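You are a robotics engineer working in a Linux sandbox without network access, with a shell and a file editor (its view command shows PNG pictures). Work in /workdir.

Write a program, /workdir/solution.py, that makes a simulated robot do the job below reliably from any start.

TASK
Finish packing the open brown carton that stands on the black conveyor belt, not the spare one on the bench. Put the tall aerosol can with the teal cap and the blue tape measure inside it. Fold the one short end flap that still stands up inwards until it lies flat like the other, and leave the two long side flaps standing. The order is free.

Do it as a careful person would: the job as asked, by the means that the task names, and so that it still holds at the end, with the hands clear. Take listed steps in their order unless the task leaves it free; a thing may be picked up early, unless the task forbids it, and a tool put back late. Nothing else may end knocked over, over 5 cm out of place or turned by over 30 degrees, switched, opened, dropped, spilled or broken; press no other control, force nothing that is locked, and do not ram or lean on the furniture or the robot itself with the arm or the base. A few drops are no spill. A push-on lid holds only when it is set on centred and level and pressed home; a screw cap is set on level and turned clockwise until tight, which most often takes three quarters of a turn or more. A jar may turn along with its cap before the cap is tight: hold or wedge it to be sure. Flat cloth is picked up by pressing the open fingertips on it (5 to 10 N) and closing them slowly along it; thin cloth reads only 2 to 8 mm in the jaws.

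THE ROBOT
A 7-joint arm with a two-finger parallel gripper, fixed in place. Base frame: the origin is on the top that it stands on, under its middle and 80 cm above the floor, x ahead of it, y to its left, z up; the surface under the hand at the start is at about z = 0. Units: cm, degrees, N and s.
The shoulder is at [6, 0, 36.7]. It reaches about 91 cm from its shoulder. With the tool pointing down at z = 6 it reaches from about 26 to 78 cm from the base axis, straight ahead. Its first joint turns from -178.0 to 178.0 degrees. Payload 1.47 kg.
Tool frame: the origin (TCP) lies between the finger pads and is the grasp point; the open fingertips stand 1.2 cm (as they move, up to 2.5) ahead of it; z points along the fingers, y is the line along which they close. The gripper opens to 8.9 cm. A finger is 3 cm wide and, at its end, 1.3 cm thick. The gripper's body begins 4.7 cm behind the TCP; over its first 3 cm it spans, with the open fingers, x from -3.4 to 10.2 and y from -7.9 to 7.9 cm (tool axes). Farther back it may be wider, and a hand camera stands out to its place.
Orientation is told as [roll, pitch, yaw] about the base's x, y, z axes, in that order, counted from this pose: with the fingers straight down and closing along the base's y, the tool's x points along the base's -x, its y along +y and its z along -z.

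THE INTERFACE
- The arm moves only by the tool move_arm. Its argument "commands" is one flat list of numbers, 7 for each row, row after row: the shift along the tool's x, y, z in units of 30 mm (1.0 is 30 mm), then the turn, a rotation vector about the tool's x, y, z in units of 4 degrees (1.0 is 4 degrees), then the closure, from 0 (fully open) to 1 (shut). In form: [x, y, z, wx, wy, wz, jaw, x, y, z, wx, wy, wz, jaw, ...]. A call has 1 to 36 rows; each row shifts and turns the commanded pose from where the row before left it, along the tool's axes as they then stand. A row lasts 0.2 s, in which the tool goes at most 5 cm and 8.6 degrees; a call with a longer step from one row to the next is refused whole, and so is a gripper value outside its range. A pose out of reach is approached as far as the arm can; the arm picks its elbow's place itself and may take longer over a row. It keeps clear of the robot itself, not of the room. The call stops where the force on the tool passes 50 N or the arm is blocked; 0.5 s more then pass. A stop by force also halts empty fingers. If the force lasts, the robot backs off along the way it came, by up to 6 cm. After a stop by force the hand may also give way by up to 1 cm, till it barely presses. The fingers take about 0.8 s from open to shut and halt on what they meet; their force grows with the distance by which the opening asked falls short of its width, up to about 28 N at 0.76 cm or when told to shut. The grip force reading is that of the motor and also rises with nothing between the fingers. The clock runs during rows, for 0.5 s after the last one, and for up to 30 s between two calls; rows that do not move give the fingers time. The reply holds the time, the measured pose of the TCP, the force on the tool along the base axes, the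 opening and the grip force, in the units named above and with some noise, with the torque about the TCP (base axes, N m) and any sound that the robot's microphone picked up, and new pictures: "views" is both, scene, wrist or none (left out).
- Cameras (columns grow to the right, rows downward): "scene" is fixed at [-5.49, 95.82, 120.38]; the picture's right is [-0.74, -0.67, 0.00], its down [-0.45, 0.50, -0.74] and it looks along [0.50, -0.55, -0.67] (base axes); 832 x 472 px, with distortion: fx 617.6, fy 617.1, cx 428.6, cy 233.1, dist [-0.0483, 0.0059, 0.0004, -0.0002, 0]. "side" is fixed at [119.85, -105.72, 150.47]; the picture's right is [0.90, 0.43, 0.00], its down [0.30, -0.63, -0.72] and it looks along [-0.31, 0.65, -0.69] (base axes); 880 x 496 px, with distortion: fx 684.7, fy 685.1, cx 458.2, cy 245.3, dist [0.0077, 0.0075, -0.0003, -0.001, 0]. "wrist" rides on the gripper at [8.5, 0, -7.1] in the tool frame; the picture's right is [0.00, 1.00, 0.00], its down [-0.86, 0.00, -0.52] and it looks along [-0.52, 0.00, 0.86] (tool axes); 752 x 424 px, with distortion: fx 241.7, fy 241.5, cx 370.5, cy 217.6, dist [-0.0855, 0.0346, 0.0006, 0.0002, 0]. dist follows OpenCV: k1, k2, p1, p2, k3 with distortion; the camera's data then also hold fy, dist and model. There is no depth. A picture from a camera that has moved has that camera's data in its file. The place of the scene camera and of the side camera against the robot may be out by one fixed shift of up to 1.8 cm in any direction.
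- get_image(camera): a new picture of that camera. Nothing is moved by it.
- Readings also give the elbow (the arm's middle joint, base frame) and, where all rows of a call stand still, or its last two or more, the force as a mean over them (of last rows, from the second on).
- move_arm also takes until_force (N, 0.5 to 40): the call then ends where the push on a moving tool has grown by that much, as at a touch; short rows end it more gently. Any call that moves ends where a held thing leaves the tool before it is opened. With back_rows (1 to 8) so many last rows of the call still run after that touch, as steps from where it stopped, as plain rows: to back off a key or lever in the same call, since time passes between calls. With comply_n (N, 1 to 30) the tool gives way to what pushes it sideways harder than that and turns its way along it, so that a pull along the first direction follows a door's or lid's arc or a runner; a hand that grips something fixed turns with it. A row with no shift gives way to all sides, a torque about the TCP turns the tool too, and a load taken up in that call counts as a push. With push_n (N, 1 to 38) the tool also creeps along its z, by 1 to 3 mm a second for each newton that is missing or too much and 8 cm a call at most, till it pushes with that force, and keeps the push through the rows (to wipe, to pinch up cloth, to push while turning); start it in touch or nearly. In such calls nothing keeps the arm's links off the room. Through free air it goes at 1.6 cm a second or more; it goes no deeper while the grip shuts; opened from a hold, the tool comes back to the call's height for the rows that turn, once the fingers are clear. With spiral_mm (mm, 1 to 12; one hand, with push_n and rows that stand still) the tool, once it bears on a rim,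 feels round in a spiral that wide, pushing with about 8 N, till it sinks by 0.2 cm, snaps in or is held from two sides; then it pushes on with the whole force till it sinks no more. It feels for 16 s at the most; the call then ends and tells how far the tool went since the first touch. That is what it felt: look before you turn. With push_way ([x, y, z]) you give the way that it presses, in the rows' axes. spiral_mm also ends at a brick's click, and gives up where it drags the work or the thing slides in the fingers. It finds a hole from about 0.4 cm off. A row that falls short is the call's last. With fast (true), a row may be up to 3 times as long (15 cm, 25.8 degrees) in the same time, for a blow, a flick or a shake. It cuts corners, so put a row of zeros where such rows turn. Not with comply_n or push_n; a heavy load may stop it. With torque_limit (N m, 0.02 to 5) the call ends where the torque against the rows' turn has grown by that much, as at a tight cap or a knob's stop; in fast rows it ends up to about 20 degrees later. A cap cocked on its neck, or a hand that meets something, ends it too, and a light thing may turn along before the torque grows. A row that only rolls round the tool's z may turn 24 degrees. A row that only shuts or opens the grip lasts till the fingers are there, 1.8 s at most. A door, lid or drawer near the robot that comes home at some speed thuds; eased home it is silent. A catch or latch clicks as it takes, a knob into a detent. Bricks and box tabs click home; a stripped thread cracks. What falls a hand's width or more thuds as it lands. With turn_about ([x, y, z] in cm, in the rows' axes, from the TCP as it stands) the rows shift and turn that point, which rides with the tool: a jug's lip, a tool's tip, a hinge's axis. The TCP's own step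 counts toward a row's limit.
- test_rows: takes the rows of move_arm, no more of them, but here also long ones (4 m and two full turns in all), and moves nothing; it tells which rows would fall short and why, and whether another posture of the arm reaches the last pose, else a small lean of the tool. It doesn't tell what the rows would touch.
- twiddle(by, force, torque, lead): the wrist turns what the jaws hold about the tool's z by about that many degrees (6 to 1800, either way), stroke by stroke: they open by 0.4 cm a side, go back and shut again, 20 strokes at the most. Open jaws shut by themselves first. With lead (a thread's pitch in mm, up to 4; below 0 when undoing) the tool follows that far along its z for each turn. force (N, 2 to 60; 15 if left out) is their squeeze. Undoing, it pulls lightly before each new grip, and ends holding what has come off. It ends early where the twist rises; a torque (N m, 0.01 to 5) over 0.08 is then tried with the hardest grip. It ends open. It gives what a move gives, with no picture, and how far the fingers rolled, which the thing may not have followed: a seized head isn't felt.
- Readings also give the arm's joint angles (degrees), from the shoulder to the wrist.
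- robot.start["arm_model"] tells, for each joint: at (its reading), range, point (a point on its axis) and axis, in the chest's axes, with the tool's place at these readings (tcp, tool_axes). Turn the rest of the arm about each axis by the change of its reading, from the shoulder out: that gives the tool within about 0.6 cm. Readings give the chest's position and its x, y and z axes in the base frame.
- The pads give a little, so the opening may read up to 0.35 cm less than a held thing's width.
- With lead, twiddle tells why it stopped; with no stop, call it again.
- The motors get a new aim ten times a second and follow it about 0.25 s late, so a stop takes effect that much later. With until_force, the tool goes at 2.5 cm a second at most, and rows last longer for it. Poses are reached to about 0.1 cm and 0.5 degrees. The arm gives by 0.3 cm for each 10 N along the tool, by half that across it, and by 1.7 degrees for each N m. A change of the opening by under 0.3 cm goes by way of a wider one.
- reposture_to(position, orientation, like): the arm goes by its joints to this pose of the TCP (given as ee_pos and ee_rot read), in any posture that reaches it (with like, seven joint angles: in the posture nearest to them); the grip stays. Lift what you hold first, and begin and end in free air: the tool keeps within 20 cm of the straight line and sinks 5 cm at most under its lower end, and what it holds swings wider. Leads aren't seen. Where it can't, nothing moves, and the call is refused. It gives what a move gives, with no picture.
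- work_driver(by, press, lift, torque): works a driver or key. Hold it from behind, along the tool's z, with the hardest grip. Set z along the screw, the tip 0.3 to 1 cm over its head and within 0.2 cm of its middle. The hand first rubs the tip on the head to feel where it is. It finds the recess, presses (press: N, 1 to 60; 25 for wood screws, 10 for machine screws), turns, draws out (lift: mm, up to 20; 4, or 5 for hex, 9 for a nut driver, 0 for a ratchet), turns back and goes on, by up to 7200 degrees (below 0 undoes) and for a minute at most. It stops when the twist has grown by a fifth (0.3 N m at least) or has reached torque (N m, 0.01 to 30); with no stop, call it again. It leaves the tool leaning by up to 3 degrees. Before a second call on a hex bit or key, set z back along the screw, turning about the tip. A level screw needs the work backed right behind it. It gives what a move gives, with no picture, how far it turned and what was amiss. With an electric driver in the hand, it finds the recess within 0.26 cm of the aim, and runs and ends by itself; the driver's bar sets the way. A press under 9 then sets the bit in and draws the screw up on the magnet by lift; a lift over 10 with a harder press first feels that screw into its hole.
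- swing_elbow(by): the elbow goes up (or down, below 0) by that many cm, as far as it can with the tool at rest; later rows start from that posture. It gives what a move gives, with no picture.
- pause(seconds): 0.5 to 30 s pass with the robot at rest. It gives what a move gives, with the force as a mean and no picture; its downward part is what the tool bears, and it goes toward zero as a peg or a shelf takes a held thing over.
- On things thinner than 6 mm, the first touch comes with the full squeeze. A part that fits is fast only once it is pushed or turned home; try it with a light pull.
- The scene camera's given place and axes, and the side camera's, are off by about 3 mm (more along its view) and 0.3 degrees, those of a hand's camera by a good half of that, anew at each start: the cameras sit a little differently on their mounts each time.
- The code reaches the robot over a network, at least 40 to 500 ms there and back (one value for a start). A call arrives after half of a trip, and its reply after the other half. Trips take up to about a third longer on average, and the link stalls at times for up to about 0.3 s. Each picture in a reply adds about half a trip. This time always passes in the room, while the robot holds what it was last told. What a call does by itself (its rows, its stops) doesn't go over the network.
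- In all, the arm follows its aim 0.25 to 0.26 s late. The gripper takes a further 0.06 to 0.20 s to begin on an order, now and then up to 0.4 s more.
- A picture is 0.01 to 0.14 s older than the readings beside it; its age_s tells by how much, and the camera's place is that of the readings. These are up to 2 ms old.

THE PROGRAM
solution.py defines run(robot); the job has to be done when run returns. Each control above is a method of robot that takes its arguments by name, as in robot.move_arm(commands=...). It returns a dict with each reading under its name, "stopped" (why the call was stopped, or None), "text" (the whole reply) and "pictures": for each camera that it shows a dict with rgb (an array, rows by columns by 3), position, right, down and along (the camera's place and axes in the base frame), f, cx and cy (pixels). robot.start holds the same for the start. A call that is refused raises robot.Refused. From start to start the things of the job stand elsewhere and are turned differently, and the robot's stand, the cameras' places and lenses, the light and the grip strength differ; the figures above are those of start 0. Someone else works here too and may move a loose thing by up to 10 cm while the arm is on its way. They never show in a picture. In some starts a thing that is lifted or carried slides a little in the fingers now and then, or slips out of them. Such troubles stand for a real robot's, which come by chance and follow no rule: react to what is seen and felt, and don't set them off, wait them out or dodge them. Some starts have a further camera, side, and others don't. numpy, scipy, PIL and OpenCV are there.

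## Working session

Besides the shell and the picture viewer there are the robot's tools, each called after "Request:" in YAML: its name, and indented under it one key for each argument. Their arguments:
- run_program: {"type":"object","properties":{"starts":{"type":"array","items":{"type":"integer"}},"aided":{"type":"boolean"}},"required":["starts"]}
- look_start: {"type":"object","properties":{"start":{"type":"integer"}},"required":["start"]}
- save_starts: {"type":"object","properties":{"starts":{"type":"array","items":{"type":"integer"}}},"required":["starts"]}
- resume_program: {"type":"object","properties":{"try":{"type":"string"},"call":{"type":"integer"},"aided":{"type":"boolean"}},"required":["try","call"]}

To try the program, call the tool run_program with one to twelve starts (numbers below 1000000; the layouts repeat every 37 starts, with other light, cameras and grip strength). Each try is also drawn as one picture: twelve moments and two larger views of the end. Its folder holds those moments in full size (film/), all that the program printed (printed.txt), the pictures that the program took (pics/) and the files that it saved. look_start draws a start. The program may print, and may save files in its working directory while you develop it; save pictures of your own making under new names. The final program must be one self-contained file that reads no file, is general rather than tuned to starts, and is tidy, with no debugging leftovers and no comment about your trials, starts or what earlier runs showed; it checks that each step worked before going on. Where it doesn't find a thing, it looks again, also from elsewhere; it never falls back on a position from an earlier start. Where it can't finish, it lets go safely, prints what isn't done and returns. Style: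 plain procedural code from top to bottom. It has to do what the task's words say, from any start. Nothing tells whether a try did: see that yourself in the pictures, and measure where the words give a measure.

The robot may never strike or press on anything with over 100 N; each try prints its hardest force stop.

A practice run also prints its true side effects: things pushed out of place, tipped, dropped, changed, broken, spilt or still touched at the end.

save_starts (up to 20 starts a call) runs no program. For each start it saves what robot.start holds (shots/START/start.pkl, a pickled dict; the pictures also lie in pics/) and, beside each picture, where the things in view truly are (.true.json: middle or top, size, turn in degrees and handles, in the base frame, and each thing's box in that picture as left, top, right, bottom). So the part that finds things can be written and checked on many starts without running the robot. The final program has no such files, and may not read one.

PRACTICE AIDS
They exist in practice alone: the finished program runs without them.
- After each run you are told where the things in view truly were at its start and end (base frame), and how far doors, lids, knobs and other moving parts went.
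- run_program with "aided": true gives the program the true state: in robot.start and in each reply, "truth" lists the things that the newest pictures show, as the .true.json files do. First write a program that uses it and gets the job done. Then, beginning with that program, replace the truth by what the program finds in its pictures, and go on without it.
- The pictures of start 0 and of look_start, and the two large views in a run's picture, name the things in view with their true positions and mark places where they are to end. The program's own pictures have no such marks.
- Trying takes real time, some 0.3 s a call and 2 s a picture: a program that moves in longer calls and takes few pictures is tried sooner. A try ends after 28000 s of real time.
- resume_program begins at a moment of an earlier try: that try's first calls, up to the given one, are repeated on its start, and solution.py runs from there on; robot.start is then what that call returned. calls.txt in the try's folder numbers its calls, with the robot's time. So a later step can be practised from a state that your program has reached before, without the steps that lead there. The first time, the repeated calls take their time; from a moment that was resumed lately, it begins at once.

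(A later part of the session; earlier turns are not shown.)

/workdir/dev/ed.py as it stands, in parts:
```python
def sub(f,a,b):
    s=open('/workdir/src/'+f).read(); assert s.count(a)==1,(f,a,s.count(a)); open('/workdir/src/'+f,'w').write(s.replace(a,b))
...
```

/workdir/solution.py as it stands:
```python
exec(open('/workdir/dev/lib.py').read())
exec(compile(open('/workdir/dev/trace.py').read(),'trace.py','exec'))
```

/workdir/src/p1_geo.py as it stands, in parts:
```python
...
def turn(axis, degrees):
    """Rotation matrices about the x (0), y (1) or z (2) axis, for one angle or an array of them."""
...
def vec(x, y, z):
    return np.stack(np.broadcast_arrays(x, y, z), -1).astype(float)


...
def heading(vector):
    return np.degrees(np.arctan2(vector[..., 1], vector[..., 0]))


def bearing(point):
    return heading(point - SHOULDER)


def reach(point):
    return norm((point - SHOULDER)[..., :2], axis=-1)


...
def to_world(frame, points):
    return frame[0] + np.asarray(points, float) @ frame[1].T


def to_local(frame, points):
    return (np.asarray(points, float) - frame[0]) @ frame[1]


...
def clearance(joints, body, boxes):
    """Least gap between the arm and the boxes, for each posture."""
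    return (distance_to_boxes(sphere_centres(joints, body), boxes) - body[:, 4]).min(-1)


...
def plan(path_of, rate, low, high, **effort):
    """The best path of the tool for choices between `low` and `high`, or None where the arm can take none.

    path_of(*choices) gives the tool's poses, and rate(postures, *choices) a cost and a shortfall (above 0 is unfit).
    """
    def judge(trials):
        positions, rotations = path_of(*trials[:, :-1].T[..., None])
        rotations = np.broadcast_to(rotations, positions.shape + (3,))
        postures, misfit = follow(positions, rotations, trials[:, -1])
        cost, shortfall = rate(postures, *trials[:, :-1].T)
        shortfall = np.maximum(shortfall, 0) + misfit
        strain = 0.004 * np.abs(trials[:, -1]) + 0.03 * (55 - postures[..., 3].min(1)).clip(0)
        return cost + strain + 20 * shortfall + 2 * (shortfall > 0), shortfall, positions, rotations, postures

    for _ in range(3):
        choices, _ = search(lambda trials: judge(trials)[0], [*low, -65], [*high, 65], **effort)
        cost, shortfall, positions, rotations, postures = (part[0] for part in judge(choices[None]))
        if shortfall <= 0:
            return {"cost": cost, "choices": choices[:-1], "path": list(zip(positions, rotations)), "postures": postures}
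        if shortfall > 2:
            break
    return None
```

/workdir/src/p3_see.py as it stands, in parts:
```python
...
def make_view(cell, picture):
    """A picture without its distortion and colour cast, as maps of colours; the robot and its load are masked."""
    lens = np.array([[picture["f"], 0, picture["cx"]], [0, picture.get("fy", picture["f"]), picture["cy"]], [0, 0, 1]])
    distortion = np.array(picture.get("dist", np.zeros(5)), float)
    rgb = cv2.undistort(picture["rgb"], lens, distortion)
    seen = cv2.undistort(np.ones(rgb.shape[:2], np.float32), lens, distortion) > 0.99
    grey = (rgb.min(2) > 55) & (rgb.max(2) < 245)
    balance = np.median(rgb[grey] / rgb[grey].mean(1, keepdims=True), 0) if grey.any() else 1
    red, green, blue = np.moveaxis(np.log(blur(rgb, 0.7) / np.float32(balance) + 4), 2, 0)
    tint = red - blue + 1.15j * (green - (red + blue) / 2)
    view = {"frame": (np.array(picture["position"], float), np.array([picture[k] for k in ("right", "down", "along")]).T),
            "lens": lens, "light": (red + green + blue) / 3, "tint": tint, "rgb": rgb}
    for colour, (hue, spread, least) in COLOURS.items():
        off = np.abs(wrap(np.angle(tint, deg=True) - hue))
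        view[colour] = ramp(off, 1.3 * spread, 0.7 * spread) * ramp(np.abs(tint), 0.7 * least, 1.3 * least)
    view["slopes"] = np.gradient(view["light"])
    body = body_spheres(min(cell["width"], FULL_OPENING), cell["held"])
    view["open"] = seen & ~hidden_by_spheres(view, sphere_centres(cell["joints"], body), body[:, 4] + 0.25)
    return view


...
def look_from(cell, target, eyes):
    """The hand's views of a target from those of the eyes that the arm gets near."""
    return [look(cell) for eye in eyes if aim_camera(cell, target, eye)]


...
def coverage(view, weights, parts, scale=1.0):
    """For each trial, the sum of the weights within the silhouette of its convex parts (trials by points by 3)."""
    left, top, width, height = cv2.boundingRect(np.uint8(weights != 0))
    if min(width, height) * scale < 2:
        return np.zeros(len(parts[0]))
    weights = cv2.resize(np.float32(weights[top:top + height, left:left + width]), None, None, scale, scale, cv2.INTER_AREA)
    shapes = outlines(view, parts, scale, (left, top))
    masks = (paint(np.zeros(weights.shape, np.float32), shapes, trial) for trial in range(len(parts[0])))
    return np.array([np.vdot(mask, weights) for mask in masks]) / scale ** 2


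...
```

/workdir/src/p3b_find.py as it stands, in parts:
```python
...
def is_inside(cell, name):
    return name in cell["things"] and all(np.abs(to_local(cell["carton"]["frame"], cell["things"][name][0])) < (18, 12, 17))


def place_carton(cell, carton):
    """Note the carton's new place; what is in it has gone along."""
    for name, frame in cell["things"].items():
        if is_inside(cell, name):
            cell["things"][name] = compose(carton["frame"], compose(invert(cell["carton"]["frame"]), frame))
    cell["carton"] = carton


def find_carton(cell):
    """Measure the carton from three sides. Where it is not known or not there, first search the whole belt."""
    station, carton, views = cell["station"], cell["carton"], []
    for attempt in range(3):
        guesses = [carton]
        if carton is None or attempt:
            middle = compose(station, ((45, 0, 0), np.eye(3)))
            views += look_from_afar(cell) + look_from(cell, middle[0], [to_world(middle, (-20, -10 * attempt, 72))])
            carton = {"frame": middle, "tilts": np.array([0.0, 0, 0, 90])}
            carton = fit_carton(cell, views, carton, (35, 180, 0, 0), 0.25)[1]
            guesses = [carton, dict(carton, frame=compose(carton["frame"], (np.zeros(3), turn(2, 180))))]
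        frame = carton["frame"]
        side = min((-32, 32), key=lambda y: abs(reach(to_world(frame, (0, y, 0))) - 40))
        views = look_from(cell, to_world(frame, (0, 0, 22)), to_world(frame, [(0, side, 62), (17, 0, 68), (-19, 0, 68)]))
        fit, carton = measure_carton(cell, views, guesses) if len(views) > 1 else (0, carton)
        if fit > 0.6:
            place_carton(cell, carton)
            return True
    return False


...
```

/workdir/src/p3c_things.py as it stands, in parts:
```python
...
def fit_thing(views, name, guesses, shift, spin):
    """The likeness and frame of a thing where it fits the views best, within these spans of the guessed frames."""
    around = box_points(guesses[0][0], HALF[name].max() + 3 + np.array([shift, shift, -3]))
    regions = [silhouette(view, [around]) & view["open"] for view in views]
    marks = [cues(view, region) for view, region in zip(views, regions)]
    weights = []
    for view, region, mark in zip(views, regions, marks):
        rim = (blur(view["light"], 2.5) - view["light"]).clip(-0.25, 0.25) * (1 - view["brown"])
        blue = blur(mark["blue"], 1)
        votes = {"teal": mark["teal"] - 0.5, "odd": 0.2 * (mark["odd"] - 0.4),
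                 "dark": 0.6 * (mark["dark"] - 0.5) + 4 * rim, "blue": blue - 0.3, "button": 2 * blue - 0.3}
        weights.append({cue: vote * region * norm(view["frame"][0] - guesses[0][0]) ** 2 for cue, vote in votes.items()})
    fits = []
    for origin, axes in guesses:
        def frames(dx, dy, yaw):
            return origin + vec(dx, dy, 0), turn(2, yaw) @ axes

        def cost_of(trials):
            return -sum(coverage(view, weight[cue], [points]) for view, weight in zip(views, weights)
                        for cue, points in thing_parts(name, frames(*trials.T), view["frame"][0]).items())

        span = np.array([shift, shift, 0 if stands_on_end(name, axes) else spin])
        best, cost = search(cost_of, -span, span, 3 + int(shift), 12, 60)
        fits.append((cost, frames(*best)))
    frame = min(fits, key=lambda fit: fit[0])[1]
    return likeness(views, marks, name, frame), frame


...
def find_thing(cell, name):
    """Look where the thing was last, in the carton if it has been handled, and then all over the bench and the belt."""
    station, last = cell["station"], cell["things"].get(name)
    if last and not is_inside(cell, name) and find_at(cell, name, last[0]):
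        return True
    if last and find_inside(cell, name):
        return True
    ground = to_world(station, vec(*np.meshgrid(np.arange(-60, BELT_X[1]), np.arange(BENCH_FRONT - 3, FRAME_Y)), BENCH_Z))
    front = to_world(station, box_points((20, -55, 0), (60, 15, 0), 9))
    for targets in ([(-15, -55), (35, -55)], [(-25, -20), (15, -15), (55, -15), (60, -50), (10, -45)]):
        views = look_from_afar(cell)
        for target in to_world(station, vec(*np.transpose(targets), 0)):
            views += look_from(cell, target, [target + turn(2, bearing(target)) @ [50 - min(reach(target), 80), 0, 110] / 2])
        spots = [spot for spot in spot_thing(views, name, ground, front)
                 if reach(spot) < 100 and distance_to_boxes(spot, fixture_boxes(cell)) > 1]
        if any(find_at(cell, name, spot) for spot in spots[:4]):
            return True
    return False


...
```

```bash
cd /workdir; cat src/p4_work.py
```

```text
# ---------------------------------------------------------------- picking and placing

def held_width(held):
    return 2 * extent(held[0], held[1][1], [0, 1, 0])


def gap_to_goods(cell, postures, body):
    return (distance_to_goods(cell, sphere_centres(postures, body)) - body[:, 4]).min((1, 2))


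def grip_height(name, axes, pointing):
    """How far over a thing's middle the TCP goes.

    The grip is as deep as the palm and the ground allow, but stays above the rim of the can's cap,
    where the fingertips would prise it off.
    """
    if stands_on_end(name, axes):
        return HALF[name][2] - 4 - 2 / pointing[..., 2]
    lowest = 0.0 if name == "can" else 2.4 - extent(name, axes, UP)
    return np.maximum((3.9 - extent(name, axes, pointing)) / pointing[..., 2], lowest)


def plan_grasp(cell, name):
    """A way down onto a thing that stands or lies there. The hand leans only where it has to."""
    middle, axes = frame = cell["things"][name]
    sides = heading(axes[:, max(k for k in range(3) if abs(axes[2, k]) < 0.7)])
    boxes, rise = obstacles(cell, but=name), np.linspace(0, 1, 6)
    body = body_spheres(FULL_OPENING)
    load = spheres([(0, *to_world(frame, [a, b]), radius) for a, b, radius in thing_capsules(name)])

    def grip(spin, lean):
        yaw = bearing(middle) + spin
        if not stands_on_end(name, axes):
            yaw = sides + 90 * np.round((yaw - sides) / 90)
        rotation = hand(yaw, lean, yaw)
        return middle + vec(0, 0, grip_height(name, axes, rotation[..., 2])), rotation

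    def shifts(drift):
        return apply(turn(2, bearing(middle)), vec(-drift * rise ** 3, 0, 20 * rise))

    def path_of(spin, lean, drift):
        position, rotation = grip(spin, lean)
        return position + shifts(drift), rotation

    def rate(postures, spin, lean, drift):
        width = 2 * extent(name, axes, grip(spin, lean)[1][..., 1])
        lifted = load[:, 1:4] + shifts(drift[:, None])[:, 2:, None]
        gap = np.minimum(clearance(postures, body, boxes).min(1), distance_to_boxes(lifted, boxes).min((1, 2)))
        room = np.minimum(gap, gap_to_goods(cell, postures[:, :4], body))
        cost = 0.06 * np.abs(lean) + 0.12 * drift + 0.6 * width + 0.002 * np.abs(spin)
        return cost - 0.4 * np.minimum(room, 3) - 2 * np.minimum(room, 0.5), np.maximum(-1 - gap, width - 7.5)

    return plan(path_of, rate, [-180, -50, 0], [180, 50, 12])


def is_hemmed_in(cell, grasp):
    return grasp is None or gap_to_goods(cell, grasp["postures"][None, :4], body_spheres(FULL_OPENING))[0] < -0.5


def draw_clear(cell, name):
    """Set the shut fingertips on a lying thing and draw it to where there is more room. Tells whether that was tried."""
    middle, axes = cell["things"][name]
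    boxes, body = obstacles(cell, but=name), body_spheres(0)
    shifts = vec(np.array([0, 0, 0, 2, 4, 6, 6]), 0, np.array([20, 4, 0, 0, 0, 0, 20]))

    def room_at(points):
        edge = to_local(cell["station"], points)[..., 1] - BENCH_FRONT
        return np.minimum(np.minimum(distance_to_goods(cell, points), distance_to_boxes(points, boxes)), edge)

    def path_of(toward, spin, lean):
        rotation = hand(bearing(middle) + spin, lean, bearing(middle))
        tips = middle + extent(name, axes, UP) * UP + apply(turn(2, toward), shifts)
        return tips - 2.4 * rotation[..., 2], rotation

    def rate(postures, toward, spin, lean):
        room = room_at(middle + apply(turn(2, toward[:, None]), shifts[2:6]))
        gap = np.minimum(clearance(postures, body, boxes).min(1), gap_to_goods(cell, postures[:, 1:6], body))
        return 0.03 * np.abs(lean) - room.mean(1) - np.minimum(gap, 1.5), room[:, 0] + 1 - room[:, -1]

    way = plan(path_of, rate, [-180, -165, -30], [180, 165, 45])
    if way is None:
        return False
    set_opening(cell, 0)
    path = way["path"]
    if travel(cell, way["postures"][0]):
        (start, rotation), end = path[2], path[5][0]
        if move(cell, path[:2], until_force=5) and not move(cell, [(start - UP, rotation)], step=0.25, until_force=3):
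            move(cell, [(cell["aim"][0] + end - start, rotation)], step=0.3, push_n=8)
        move(cell, [(cell["aim"][0] + 4 * UP, rotation), path[-1]], step=2)
    return True


def plan_setting(cell, held, frame, area, height, judge_spot):
    """A way down from a height that sets a held thing within an area (two corners) of a frame, as low as the arm gets.

    judge_spot(postures, body, x, y) gives a further cost and gap.
    """
    name, in_hand = held
    boxes, body = obstacles(cell, but=name), body_spheres(min(held_width(held) + 1.5, FULL_OPENING), held)
    resting = cell["things"][name][1]
    camera_side = heading((resting @ in_hand[1].T)[:, 0])
    rise = np.linspace(0, 1, 8) ** 1.3

    def path_of(x, y, fall, spin, lean, toward, entry):
        spot = to_world(frame, vec(x, y, fall))
        azimuth = bearing(spot)
        axes = turn(2, azimuth + spin - camera_side) @ resting
        axes = tip_over(entry * rise ** 2, azimuth) @ tip_over(lean, azimuth + toward) @ axes
        middle = spot + vec(0, 0, extent(name, axes, UP) + rise * (height - fall))
        return compose((middle, axes), invert(in_hand))

    def rate(postures, x, y, fall, spin, lean, toward, entry):
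        cost, gap = judge_spot(postures, body, x, y)
        gap = np.minimum(gap, clearance(postures, body, boxes).min(1))
        return cost + fall + 0.04 * np.abs(lean) + (0.05 if name == "can" else 0.01) * entry - 1.5 * np.minimum(gap, 2.2), 0.9 - gap

    most = 5 if stands_on_end(name, resting) else 30
    return plan(path_of, rate, [*area[0], 0, -165, -most, -90, 0], [*area[1], 0.7 * height, 165, most, 90, height],
                broods=12, rounds=18)


def plan_packing(cell, held):
    """The tape measure goes to one side of the opening, to leave room for the can."""
    floor = compose(cell["carton"]["frame"], ((-5.7, 0, CARTON_FLOOR), np.eye(3)))
    aside = 0.3 if held[0] == "tape measure" else 0.0
    return plan_setting(cell, held, floor, [(-9.5, -9.5), (9.5, 9.5)], 42.5,
                        lambda postures, body, x, y: (-aside * np.minimum(np.hypot(x, y), 6), 10))


def plan_parking(cell, held):
    """A free place on the front of the bench where a thing can be gripped anew from straight above."""
    bench = compose(cell["station"], ((0, BENCH_FRONT, BENCH_Z), np.eye(3)))

    def judge_spot(postures, body, x, y):
        return 0.2 * np.abs(reach(to_world(bench, vec(x, y, 0))) - 60), gap_to_goods(cell, postures[:, :5], body) + 0.5

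    return plan_setting(cell, held, bench, [(-40, 6), (60, 24)], 20, judge_spot)


def pick(cell, name, grasp, watchful):
    """Take a thing up; if `watchful`, see on the way down that it stays. Tells whether it is in the hand."""
    if not travel(cell, grasp["postures"][-1]):
        return False
    path = grasp["path"]
    held = name, compose(invert(path[0]), cell["things"][name])
    if all((not watchful or thing_stays(cell, name)) and move(cell, stage, until_force=6)
           for stage in (path[:1:-1], path[1::-1])):
        set_opening(cell, 0)
        if abs(cell["width"] - held_width(held)) < 0.9:
            cell["held"] = held
        else:
            set_opening(cell, FULL_OPENING)
    rise_along(cell, path)
    return cell["held"] is not None


def rise_along(cell, path):
    """Go to the top of a path that leads upward, also where a held thing is lost on the way."""
    for _ in range(2):
        if move(cell, [pose for pose in path if pose[0][2] > cell["pose"][0][2] + 1], step=1.2):
            break


def set_down(cell, path, beyond=1.5):
    """From the top of a path: lower the held thing till it bears or is so far beyond the end, let go and come back up."""
    name, in_hand = held = cell["held"]
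    bottom, axes = path[0]
    above = [pose for pose in path[::-1] if pose[0][2] > bottom[2] + 3] + [(bottom + 2.5 * UP, axes)]
    if move(cell, above, until_force=5):
        move(cell, [(bottom - beyond * UP, axes)], step=0.25, until_force=2)
    if cell["held"] and cell["pose"][0][2] < bottom[2] + 6.5:
        cell["things"][name] = compose(cell["pose"], in_hand)
        cell["held"] = None
        set_opening(cell, held_width(held) + 1.5)
    rise_along(cell, path)


def put_in(cell):
    """Carry the held thing over the carton and set it down inside."""
    for _ in range(4):
        way = plan_packing(cell, cell["held"])
        if way and carton_stays(cell, way["postures"][-1]) and cell["held"]:
            set_down(cell, way["path"], 1.5 if way["choices"][2] < 1.2 else 0)
        if not cell["held"]:
            break


def put_down(cell, way):
    if way and travel(cell, way["postures"][-1]):
        set_down(cell, way["path"])


def let_go(cell, grasp):
    """Empty the hand safely: on a free part of the bench, else where the thing was taken, else straight below."""
    put_down(cell, plan_parking(cell, cell["held"]))
    if cell["held"]:
        put_down(cell, grasp)
    if cell["held"]:
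        top = position, axes = cell["aim"]
        move(cell, [(position * [1, 1, 0], axes)], until_force=3)
        cell["held"] = None
        set_opening(cell, FULL_OPENING)
        move(cell, [top])


def pack(cell, name):
    """Get a thing into the carton, starting anew where it is missed or lost. Tells whether it was seen inside."""
    missed_at = np.inf
    for _ in range(12):
        set_opening(cell, FULL_OPENING)
        if not (find_thing(cell, name) or find_thing(cell, name)):
            return False
        if is_inside(cell, name):
            return True
        middle, axes = cell["things"][name]
        grasp, missed = plan_grasp(cell, name), norm(missed_at - middle) < 0.6
        if not is_upright(axes) and (missed or is_hemmed_in(cell, grasp)) and draw_clear(cell, name):
            continue
        if grasp is None or not pick(cell, name, grasp, watchful=not missed):
            missed_at = middle
        elif reach(middle) > 68 and cell["pose"][1][2, 2] > -np.cos(np.radians(10)):
            put_down(cell, plan_parking(cell, cell["held"]))
        if cell["held"]:
            put_in(cell)
        if cell["held"]:
            let_go(cell, grasp)
    return find_inside(cell, name)


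# ---------------------------------------------------------------- sliding the carton and folding its flap

def plan_sliding(cell, flap, goal=None):
    """A way to pinch a standing flap and slide the carton to a goal frame; with no goal, well within reach."""
    carton, station = cell["carton"], cell["station"]
    origin, axes = carton["frame"]
    hinge, fixtures = flap_frame(carton, flap), fixture_boxes(cell)
    own = carton_boxes(dict(carton, frame=BASE))
    body, part = body_spheres(3.5), np.array([0, 0, 0.2, 0.4, 0.6, 0.8, 1, 1])
    outline = np.unique(box_points((0, 0, 0.5), (18, 12, 0), 9), axis=0)
    sides = [((30, y, 0), (70, 10, 5)) for y in (-FRAME_Y - 11.5, FRAME_Y + 11.5)]
    bounds = [[box(station, *limit)] for limit in TENSIONERS + sides + [SPARE_CARTON]] + [fixtures[:len(STAND)]]
    margins = [min(distance_to_boxes(to_world(carton["frame"], outline), bound).min() - 0.5, 2) for bound in bounds]

    def frames(x, y, spin, part):
        return origin + vec(x * part, y * part, 0), turn(2, spin * part) @ axes

    def path_of(along, bite, side, lean, x, y, spin):
        rotation = hand(np.where(side < 0, -90, 90), lean, 90)
        position = vec(0, along, FLAP_WIDTH - bite) - 8 * rotation[..., 2] * np.array([1, 0, 0, 0, 0, 0, 0, 1])[:, None]
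        return compose(frames(x, y, spin, part), compose(invert(carton["frame"]), compose(hinge, (position, rotation))))

    def rate(postures, along, bite, side, lean, x, y, spin):
        places, turns = frames(x[:, None], y[:, None], spin[:, None], part)
        centres = sphere_centres(postures, body)
        riding = (centres - places[..., None, :]) @ turns
        gap = np.minimum(distance_to_boxes(centres, fixtures) - 2, distance_to_boxes(riding, own)) - body[:, 4]
        arm_of_grip = to_world(hinge, vec(0, along, 0)) - origin
        lever = np.abs(np.cross(arm_of_grip, vec(x, y, 0))[:, 2]) / (np.hypot(x, y) + 0.1)
        cost, shortfall = 0.1 * lever + 0.02 * np.abs(lean) - 0.8 * bite, 0.7 - gap.min((1, 2))
        if goal is None:
            swept = placed(frames(x[:, None], y[:, None], spin[:, None], np.linspace(0.1, 1, 10)), outline)
            for bound, margin in zip(bounds, margins):
                shortfall = np.maximum(shortfall, margin - distance_to_boxes(swept, bound).min((1, 2)))
            shortfall = np.maximum(shortfall, BELT_X[0] + 10 - to_local(station, places[:, -1])[:, 0])
            cost += 0.6 * (reach(places[:, -1] - 6 * turns[:, -1, :, 0]) - 47).clip(0)
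            cost += 0.03 * np.hypot(x, y) + 0.06 * np.abs(spin)
        return cost, shortfall

    length = FLAPS[flap][2] - 2
    low, high = [-60, -60, -60], [60, 60, 60]
    if goal is not None:
        low = high = [*(goal[0] - origin)[:2], wrap(heading(goal[1][:, 0]) - heading(axes[:, 0]))]
    return plan(path_of, rate, [-length, 1.6, -1, -65, *low], [length, 3.2, 1, 65, *high], broods=16, rounds=24)


def best_sliding(cell, goal=None, flaps=(0, 1, END_FLAP)):
    ways = [plan_sliding(cell, flap, goal) for flap in flaps if abs(cell["carton"]["tilts"][flap]) < 25]
    return min(filter(None, ways), key=lambda way: way["cost"], default=None)


def slide_carton(cell, goal=None):
    """Slide the carton by one of its flaps, then see where it has got to. Tells whether there was a way to try."""
    way = best_sliding(cell, goal)
    if way is None or (goal is None and norm(way["choices"][4:6]) < 4):
        return False
    set_opening(cell, 4.5)
    if not carton_stays(cell, way["postures"][0]):
        return True
    cell["home"] = cell["home"] or cell["carton"]["frame"]
    path = way["path"]
    if move(cell, path[:2], until_force=5):
        set_opening(cell, 0)
        if 0.15 < cell["width"] < 1:
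            grip = compose(invert(cell["aim"]), cell["carton"]["frame"])
            move(cell, path[2:-1], step=0.6, until_force=20)
            (x, y, _), axes = compose(cell["aim"], grip)
            place_carton(cell, dict(cell["carton"], frame=(vec(x, y, cell["station"][0][2]), turn(2, heading(axes[:, 0])))))
        set_opening(cell, 3.5)
    position, rotation = cell["aim"]
    move(cell, [(position - 8 * rotation[:, 2], rotation)], step=1.5)
    find_carton(cell)
    return True


def plan_fold(cell):
    """A way for the shut fingertips to come down behind the end flap and lay it over, round its hinge."""
    carton = cell["carton"]
    hinge = compose(carton["frame"], (FLAPS[END_FLAP][0], np.eye(3)))
    boxes, body = obstacles(cell, flaps=(0, 1, 3)), body_spheres(0)
    standing = carton_boxes(carton, [END_FLAP])[-1:]
    first = carton["tilts"][END_FLAP] - 22
    angles = np.radians(np.r_[first, np.linspace(first, 90, 8), 90])
    lift = np.r_[7, np.zeros(8), 17]

    def path_of(along, radius, spin, lean, toward, back):
        azimuth = bearing(hinge[0])
        rotation = hand(azimuth + spin, lean, azimuth + toward)
        tip = to_world(hinge, vec(radius * np.sin(angles), along, radius * np.cos(angles) + lift))
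        tip = tip - back[..., None] * lift[:, None] * (turn(2, azimuth) @ [1, 0, 0])
        under = 0.25 + 1.5 * np.abs(rotation[..., 2, 0]) + 1.3 * np.abs(rotation[..., 2, 1])
        return tip - 2.4 * rotation[..., 2] + vec(0, 0, under * np.sin(angles).clip(0)), rotation

    def rate(postures, along, radius, spin, lean, toward, back):
        gap = np.minimum(clearance(postures, body, boxes).min(1), clearance(postures[:, :2], body, standing).min(1) + 0.5)
        return 0.04 * np.abs(lean) + 0.05 * np.abs(along) + 0.3 * np.abs(radius - 8.5) - np.minimum(gap, 3), 1.2 - gap

    return plan(path_of, rate, [-8, 7, -165, -50, -90, 0], [8, 9.8, 165, 50, 90, 0.6], broods=12, rounds=18)


def fold(cell):
    """Lay the end flap flat and press it a little farther, as card springs back. Then see how it lies."""
    way = plan_fold(cell)
    set_opening(cell, 0)
    if way is None or not carton_stays(cell, way["postures"][0]):
        return
    path = way["path"]
    flat, axes = path[-2]
    if move(cell, path[:-2], until_force=8):
        move(cell, [(flat, axes), (flat - 0.8 * UP, axes)], step=0.12, until_force=2.5)
        move(cell, [(cell["aim"][0] + UP, axes)], step=0.12)
        cell["carton"]["tilts"][END_FLAP] = 90
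    move(cell, [(cell["aim"][0] + 3 * UP, axes), path[-1]], step=2)
    find_carton(cell)


def can_work_here(cell):
    """Whether the flap can be folded and both things set right down on the carton's floor where it stands."""
    trial = dict(cell, things={})
    for name in HALF:
        trial["things"][name] = BASE
        held = name, invert((grip_height(name, BASE[1], -UP) * UP, DOWNWARD))
        way = plan_packing(trial, held)
        if way is None or way["choices"][2] > 2:
            return False
        trial["things"][name] = compose(way["path"][0], held[1])
    return plan_fold(trial) is not None
```

```bash
cd /workdir; cat > dev/build.sh <<'EOF'
#!/bin/bash
cd /workdir
cat src/p*.py | sed 's/, "tint": tint, "rgb": rgb}/, "tint": tint}/' > solution.py
python -m py_compile solution.py && wc -l solution.py && awk 'length > 120 {n++} END {print n+0, "lines over 120"}' solution.py
rm -rf __pycache__
EOF
chmod +x dev/build.sh; dev/build.sh; awk 'length > 120 {print FILENAME": "FNR": "length}' src/*.py; python -m pyflakes solution.py 2>&1 | head; cat dev/trace.py | head -80; cat dev/lg.sh
```

```text
1342 solution.py
13 lines over 120
src/p1_geo.py: 278: 121
src/p3_see.py: 23: 122
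src/p3_see.py: 96: 124
src/p3b_find.py: 121: 124
src/p3b_find.py: 145: 121
src/p3c_things.py: 66: 121
src/p3c_things.py: 178: 122
src/p3c_things.py: 183: 125
src/p4_work.py: 63: 121
src/p4_work.py: 117: 132
src/p4_work.py: 167: 122
src/p4_work.py: 299: 124
src/p4_work.py: 326: 122
python3.13: No module named pyflakes
# prints what the main steps do, and compares what is seen with the truth where there is one
import os,inspect,builtins
SHOTS=[]; TT={}; CLOCK=[0]
START=int(os.getcwd().split('start')[-1].split('_')[0])
def print(*a,**k):
    with open('log.txt','a') as f: builtins.print(*a,file=f)
    if a and str(a[0]).startswith(('The ','Not ','Done')): builtins.print(*a)
def _tthing(T,name):
    t=T['contact cleaner can' if name=='can' else name]
    if name=='can':
        if t['tilt']<30: return (np.array(t['centre'])+[0,0,.7],np.eye(3))
        l=np.array(T['lid'].get('centre') or T['lid']['top'])-t['centre']; return (np.array(t['centre'])+.7*l/norm(l),turn(2,heading(l))@turn(1,90))
    return (np.array(t['centre'],float),turn(2,t['yaw'])@(turn(0,90) if t['tilt']>45 and t['foot_top_z'][1]-t['foot_top_z'][0]<4.5 else np.eye(3)))
def _cmp(name,cell,a):
    try:
        if name=='find_station':
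            st=true_station(START); f=cell['station']; return 'err %s %.1f'%(to_local(st,f[0]),wrap(heading(f[1][:,0])-heading(st[1][:,0])))
        if name in('find_carton','carton_stays'):
            c=cell['carton']; o='at %s %.0f %s'%(to_local(cell['station'],c['frame'][0])[:2],wrap(heading(c['frame'][1][:,0])-heading(cell['station'][1][:,0])),c['tilts'][:3])
            if not TT: return o
            t=true_carton(TT); return o+' err %.1f %s'%(displacement(c['frame'],t['frame']),(c['tilts']-t['tilts'])[:3])
        if name in('find_at','find_inside','thing_stays'):
            f=cell['things'][a[1]]; o='at %s up %s'%(f[0],f[1][2])
            if not TT: return o
            t=_tthing(TT,a[1]); return o+' err %s %.0f%s'%(f[0]-t[0],(heading(f[1][:,1])-heading(t[1][:,1])+90)%180-90,'' if abs(f[1][2,2]-t[1][2,2])<.5 else ' WRONG REST')
    except Exception as e: return ''
    return ''
DEPTH=[0]
def _wrap(name):
    f=globals()[name]
    def g(*a,**k):
        t=time.time(); DEPTH[0]+=1
        try: r=f(*a,**k)
        finally: DEPTH[0]-=1
        s=r if not isinstance(r,dict) else ('cost %.1f'%r['cost'],r['choices'])
        if name in('fit_thing','fit_carton'): s='%.3f'%(-9 if r[0] is None else r[0])
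        if name=='pick': s=bool(r)
        if name=='spot_thing': s=[p[:2].round() .tolist() for p in r]
        if name not in('move','travel','aim_camera','route') or r is None or (r is False and name!='move'):
            print(' '*DEPTH[0]+'[%d]'%CLOCK[0],name,[x for x in a[1:] if isinstance(x,(str,int))],'->',s,_cmp(name,a[0],a),'%.0fs'%(time.time()-t))
        return r
    globals()[name]=g
for _n in '''route move travel aim_camera plan_grasp plan_packing plan_parking pick set_down put_in put_down draw_clear is_hemmed_in let_go pack plan_sliding slide_carton plan_fold fold can_work_here
find_station find_carton carton_stays fit_carton find_at find_inside thing_stays fit_thing spot_thing'''.split(): _wrap(_n)
LAST=[0]; FM=[]
_note=note
def note(cell,reply,aim=None):
    r=_note(cell,reply,aim); tx=reply['text']; LAST[0]=cell['joints']; CLOCK[0]=reply['clock']
    if reply['stopped'] or (aim is not None and not r) or 'heard' in tx or norm(reply['wrist_force'])>7:
        print('   ! t',reply['clock'],(reply['stopped'] or '')[:45],'at',reply['ee_pos'],'aim',aim and aim[0],'F',reply['wrist_force'],'w',reply['width'],[l for l in tx.split('\n') if 'heard' in l])
    return r
_make_view=make_view
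def make_view(cell,p):
    tags=[f.function for f in inspect.stack()[1:14] if f.function.startswith(('find_','thing_st','carton_st'))]
    SHOTS.append(dict(tag=tags[0],pic=dict(p,rgb=cv2.imencode('.png',p['rgb'])[1]),T=dict(TT),t=CLOCK[0],
        **{k:cell[k] for k in('joints','width','held','station')},carton=pickle.loads(pickle.dumps(cell['carton'])),things=dict(cell['things'])))
    if cell['held'] and TT and 'age_s' in p and tags[0]=='carton_stays':
        try:
            n=cell['held'][0]; b=compose(cell['pose'],cell['held'][1]); t=TT['contact cleaner can' if n=='can' else n]
            c=np.array(t['centre'])-(0 if n!='can' else -.7*b[1][:,2])
            print('   held',n[:3],'off',to_local(cell['pose'],c)-cell['held'][1][0],'tilt',t['tilt'],'%.0f'%np.degrees(np.arccos(b[1][2,2].clip(-1,1))),'r',(c-cell['pose'][0])[:2],'FM',*FM)
        except Exception as e: print(e)
    return _make_view(cell,p)
_run=run
def run(robot):
    class R:
        def __getattr__(s,n):
            f=getattr(robot,n)
            if n not in('reposture_to','get_image','pause'): return f
            def g(**k):
                try: r=f(**k)
                except robot.Refused as e: print('   ! refused',e,'from',LAST[0],'to',np.array(k.get('like'))); raise
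                if n=='pause': FM[:]=[r['wrist_force'],r['moment']]
                if isinstance(r.get('truth'),list): TT.update({t['name']:t for t in r['truth']})
                return r
            return g
    if isinstance(robot.start.get('truth'),list): TT.update({t['name']:t for t in robot.start['truth']})
    try: _run(R())
    finally: pickle.dump(SHOTS,open('views.pkl','wb'))
#!/bin/bash
# lg.sh RUN [from] [n]
grep -v "fit_carton\|plan_sliding\|-> None [0-9]*s$\|-> None  *[0-9]*s$" /workdir/runs/$1/log.txt | sed "s/tape measure/tape/;s/array//g;s/  */ /g;s/stopped in row//;s/the force on the tool ch[a-z]*/force/;s/ [0-9]*s$//;s/[][()',]//g;s/ -> / /;s/  */ /g" | tail -n +${2:-1} | head -${3:-200} | cut -c1-120
```

```bash
cd /workdir/dev; cat ed.py; cat > tidy1.py <<'EOF'
from ed import *
sub('p1_geo.py','''            return {"cost": cost, "choices": choices[:-1], "path": list(zip(positions, rotations)), "postures": postures}
''','''            path = list(zip(positions, rotations))
            return {"cost": cost, "choices": choices[:-1], "path": path, "postures": postures}
''')
sub('p3_see.py','''    view = {"frame": (np.array(picture["position"], float), np.array([picture[k] for k in ("right", "down", "along")]).T),
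            "lens": lens, "light": (red + green + blue) / 3, "tint": tint, "rgb": rgb}
''','''    frame = np.array(picture["position"], float), np.array([picture[k] for k in ("right", "down", "along")]).T
    view = {"frame": frame, "lens": lens, "light": (red + green + blue) / 3, "tint": tint, "rgb": rgb}
''')
sub('p3_see.py','''    weights = cv2.resize(np.float32(weights[top:top + height, left:left + width]), None, None, scale, scale, cv2.INTER_AREA)
''','''    weights = np.float32(weights[top:top + height, left:left + width])
    weights = cv2.resize(weights, None, None, scale, scale, cv2.INTER_AREA)
''')
sub('p3b_find.py','''    return name in cell["things"] and all(np.abs(to_local(cell["carton"]["frame"], cell["things"][name][0])) < (18, 12, 17))
''','''    frame = cell["things"].get(name)
    return frame is not None and all(np.abs(to_local(cell["carton"]["frame"], frame[0])) < (18, 12, 17))
''')
sub('p3b_find.py','''        views = look_from(cell, to_world(frame, (0, 0, 22)), to_world(frame, [(0, side, 62), (17, 0, 68), (-19, 0, 68)]))
''','''        eyes = to_world(frame, [(0, side, 62), (17, 0, 68), (-19, 0, 68)])
        views = look_from(cell, to_world(frame, (0, 0, 22)), eyes)
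''')
sub('p3c_things.py','''        weights.append({cue: vote * region * norm(view["frame"][0] - guesses[0][0]) ** 2 for cue, vote in votes.items()})
''','''        distance = norm(view["frame"][0] - guesses[0][0])
        weights.append({cue: vote * region * distance ** 2 for cue, vote in votes.items()})
''')
sub('p3c_things.py','''    ground = to_world(station, vec(*np.meshgrid(np.arange(-60, BELT_X[1]), np.arange(BENCH_FRONT - 3, FRAME_Y)), BENCH_Z))
''','''    x, y = np.meshgrid(np.arange(-60, BELT_X[1]), np.arange(BENCH_FRONT - 3, FRAME_Y))
    ground = to_world(station, vec(x, y, BENCH_Z))
''')
sub('p3c_things.py','''            views += look_from(cell, target, [target + turn(2, bearing(target)) @ [50 - min(reach(target), 80), 0, 110] / 2])
''','''            eye = target + turn(2, bearing(target)) @ [25 - min(reach(target), 80) / 2, 0, 55]
            views += look_from(cell, target, [eye])
''')
sub('p4_work.py','''    """Set the shut fingertips on a lying thing and draw it to where there is more room. Tells whether that was tried."""
''','''    """Set the shut fingertips on a lying thing and draw it to where there is more room. Tells whether it was tried."""
''')
sub('p4_work.py','''        return cost + fall + 0.04 * np.abs(lean) + (0.05 if name == "can" else 0.01) * entry - 1.5 * np.minimum(gap, 2.2), 0.9 - gap
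''','''        awkward = 0.04 * np.abs(lean) + (0.05 if name == "can" else 0.01) * entry
        return cost + fall + awkward - 1.5 * np.minimum(gap, 2.2), 0.9 - gap
''')
sub('p4_work.py','''    """From the top of a path: lower the held thing till it bears or is so far beyond the end, let go and come back up."""
''','''    """From the top of a path: lower the held thing till it bears or is so far beyond the end, let go and come up."""
''')
sub('p4_work.py','''            place_carton(cell, dict(cell["carton"], frame=(vec(x, y, cell["station"][0][2]), turn(2, heading(axes[:, 0])))))
''','''            frame = vec(x, y, cell["station"][0][2]), turn(2, heading(axes[:, 0]))
            place_carton(cell, dict(cell["carton"], frame=frame))
''')
sub('p4_work.py','''        gap = np.minimum(clearance(postures, body, boxes).min(1), clearance(postures[:, :2], body, standing).min(1) + 0.5)
''','''        behind = clearance(postures[:, :2], body, standing).min(1) + 0.5
        gap = np.minimum(clearance(postures, body, boxes).min(1), behind)
''')
EOF
python tidy1.py; ./build.sh; grep -c rgb\" ../solution.py
```

```text
def sub(f,a,b):
    s=open('/workdir/src/'+f).read(); assert s.count(a)==1,(f,a,s.count(a)); open('/workdir/src/'+f,'w').write(s.replace(a,b))
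def between(f,a,b,new):
    s=open('/workdir/src/'+f).read(); i=s.index(a); j=s.index(b,i); open('/workdir/src/'+f,'w').write(s[:i]+new+s[j:])
1352 solution.py
0 lines over 120
1
```

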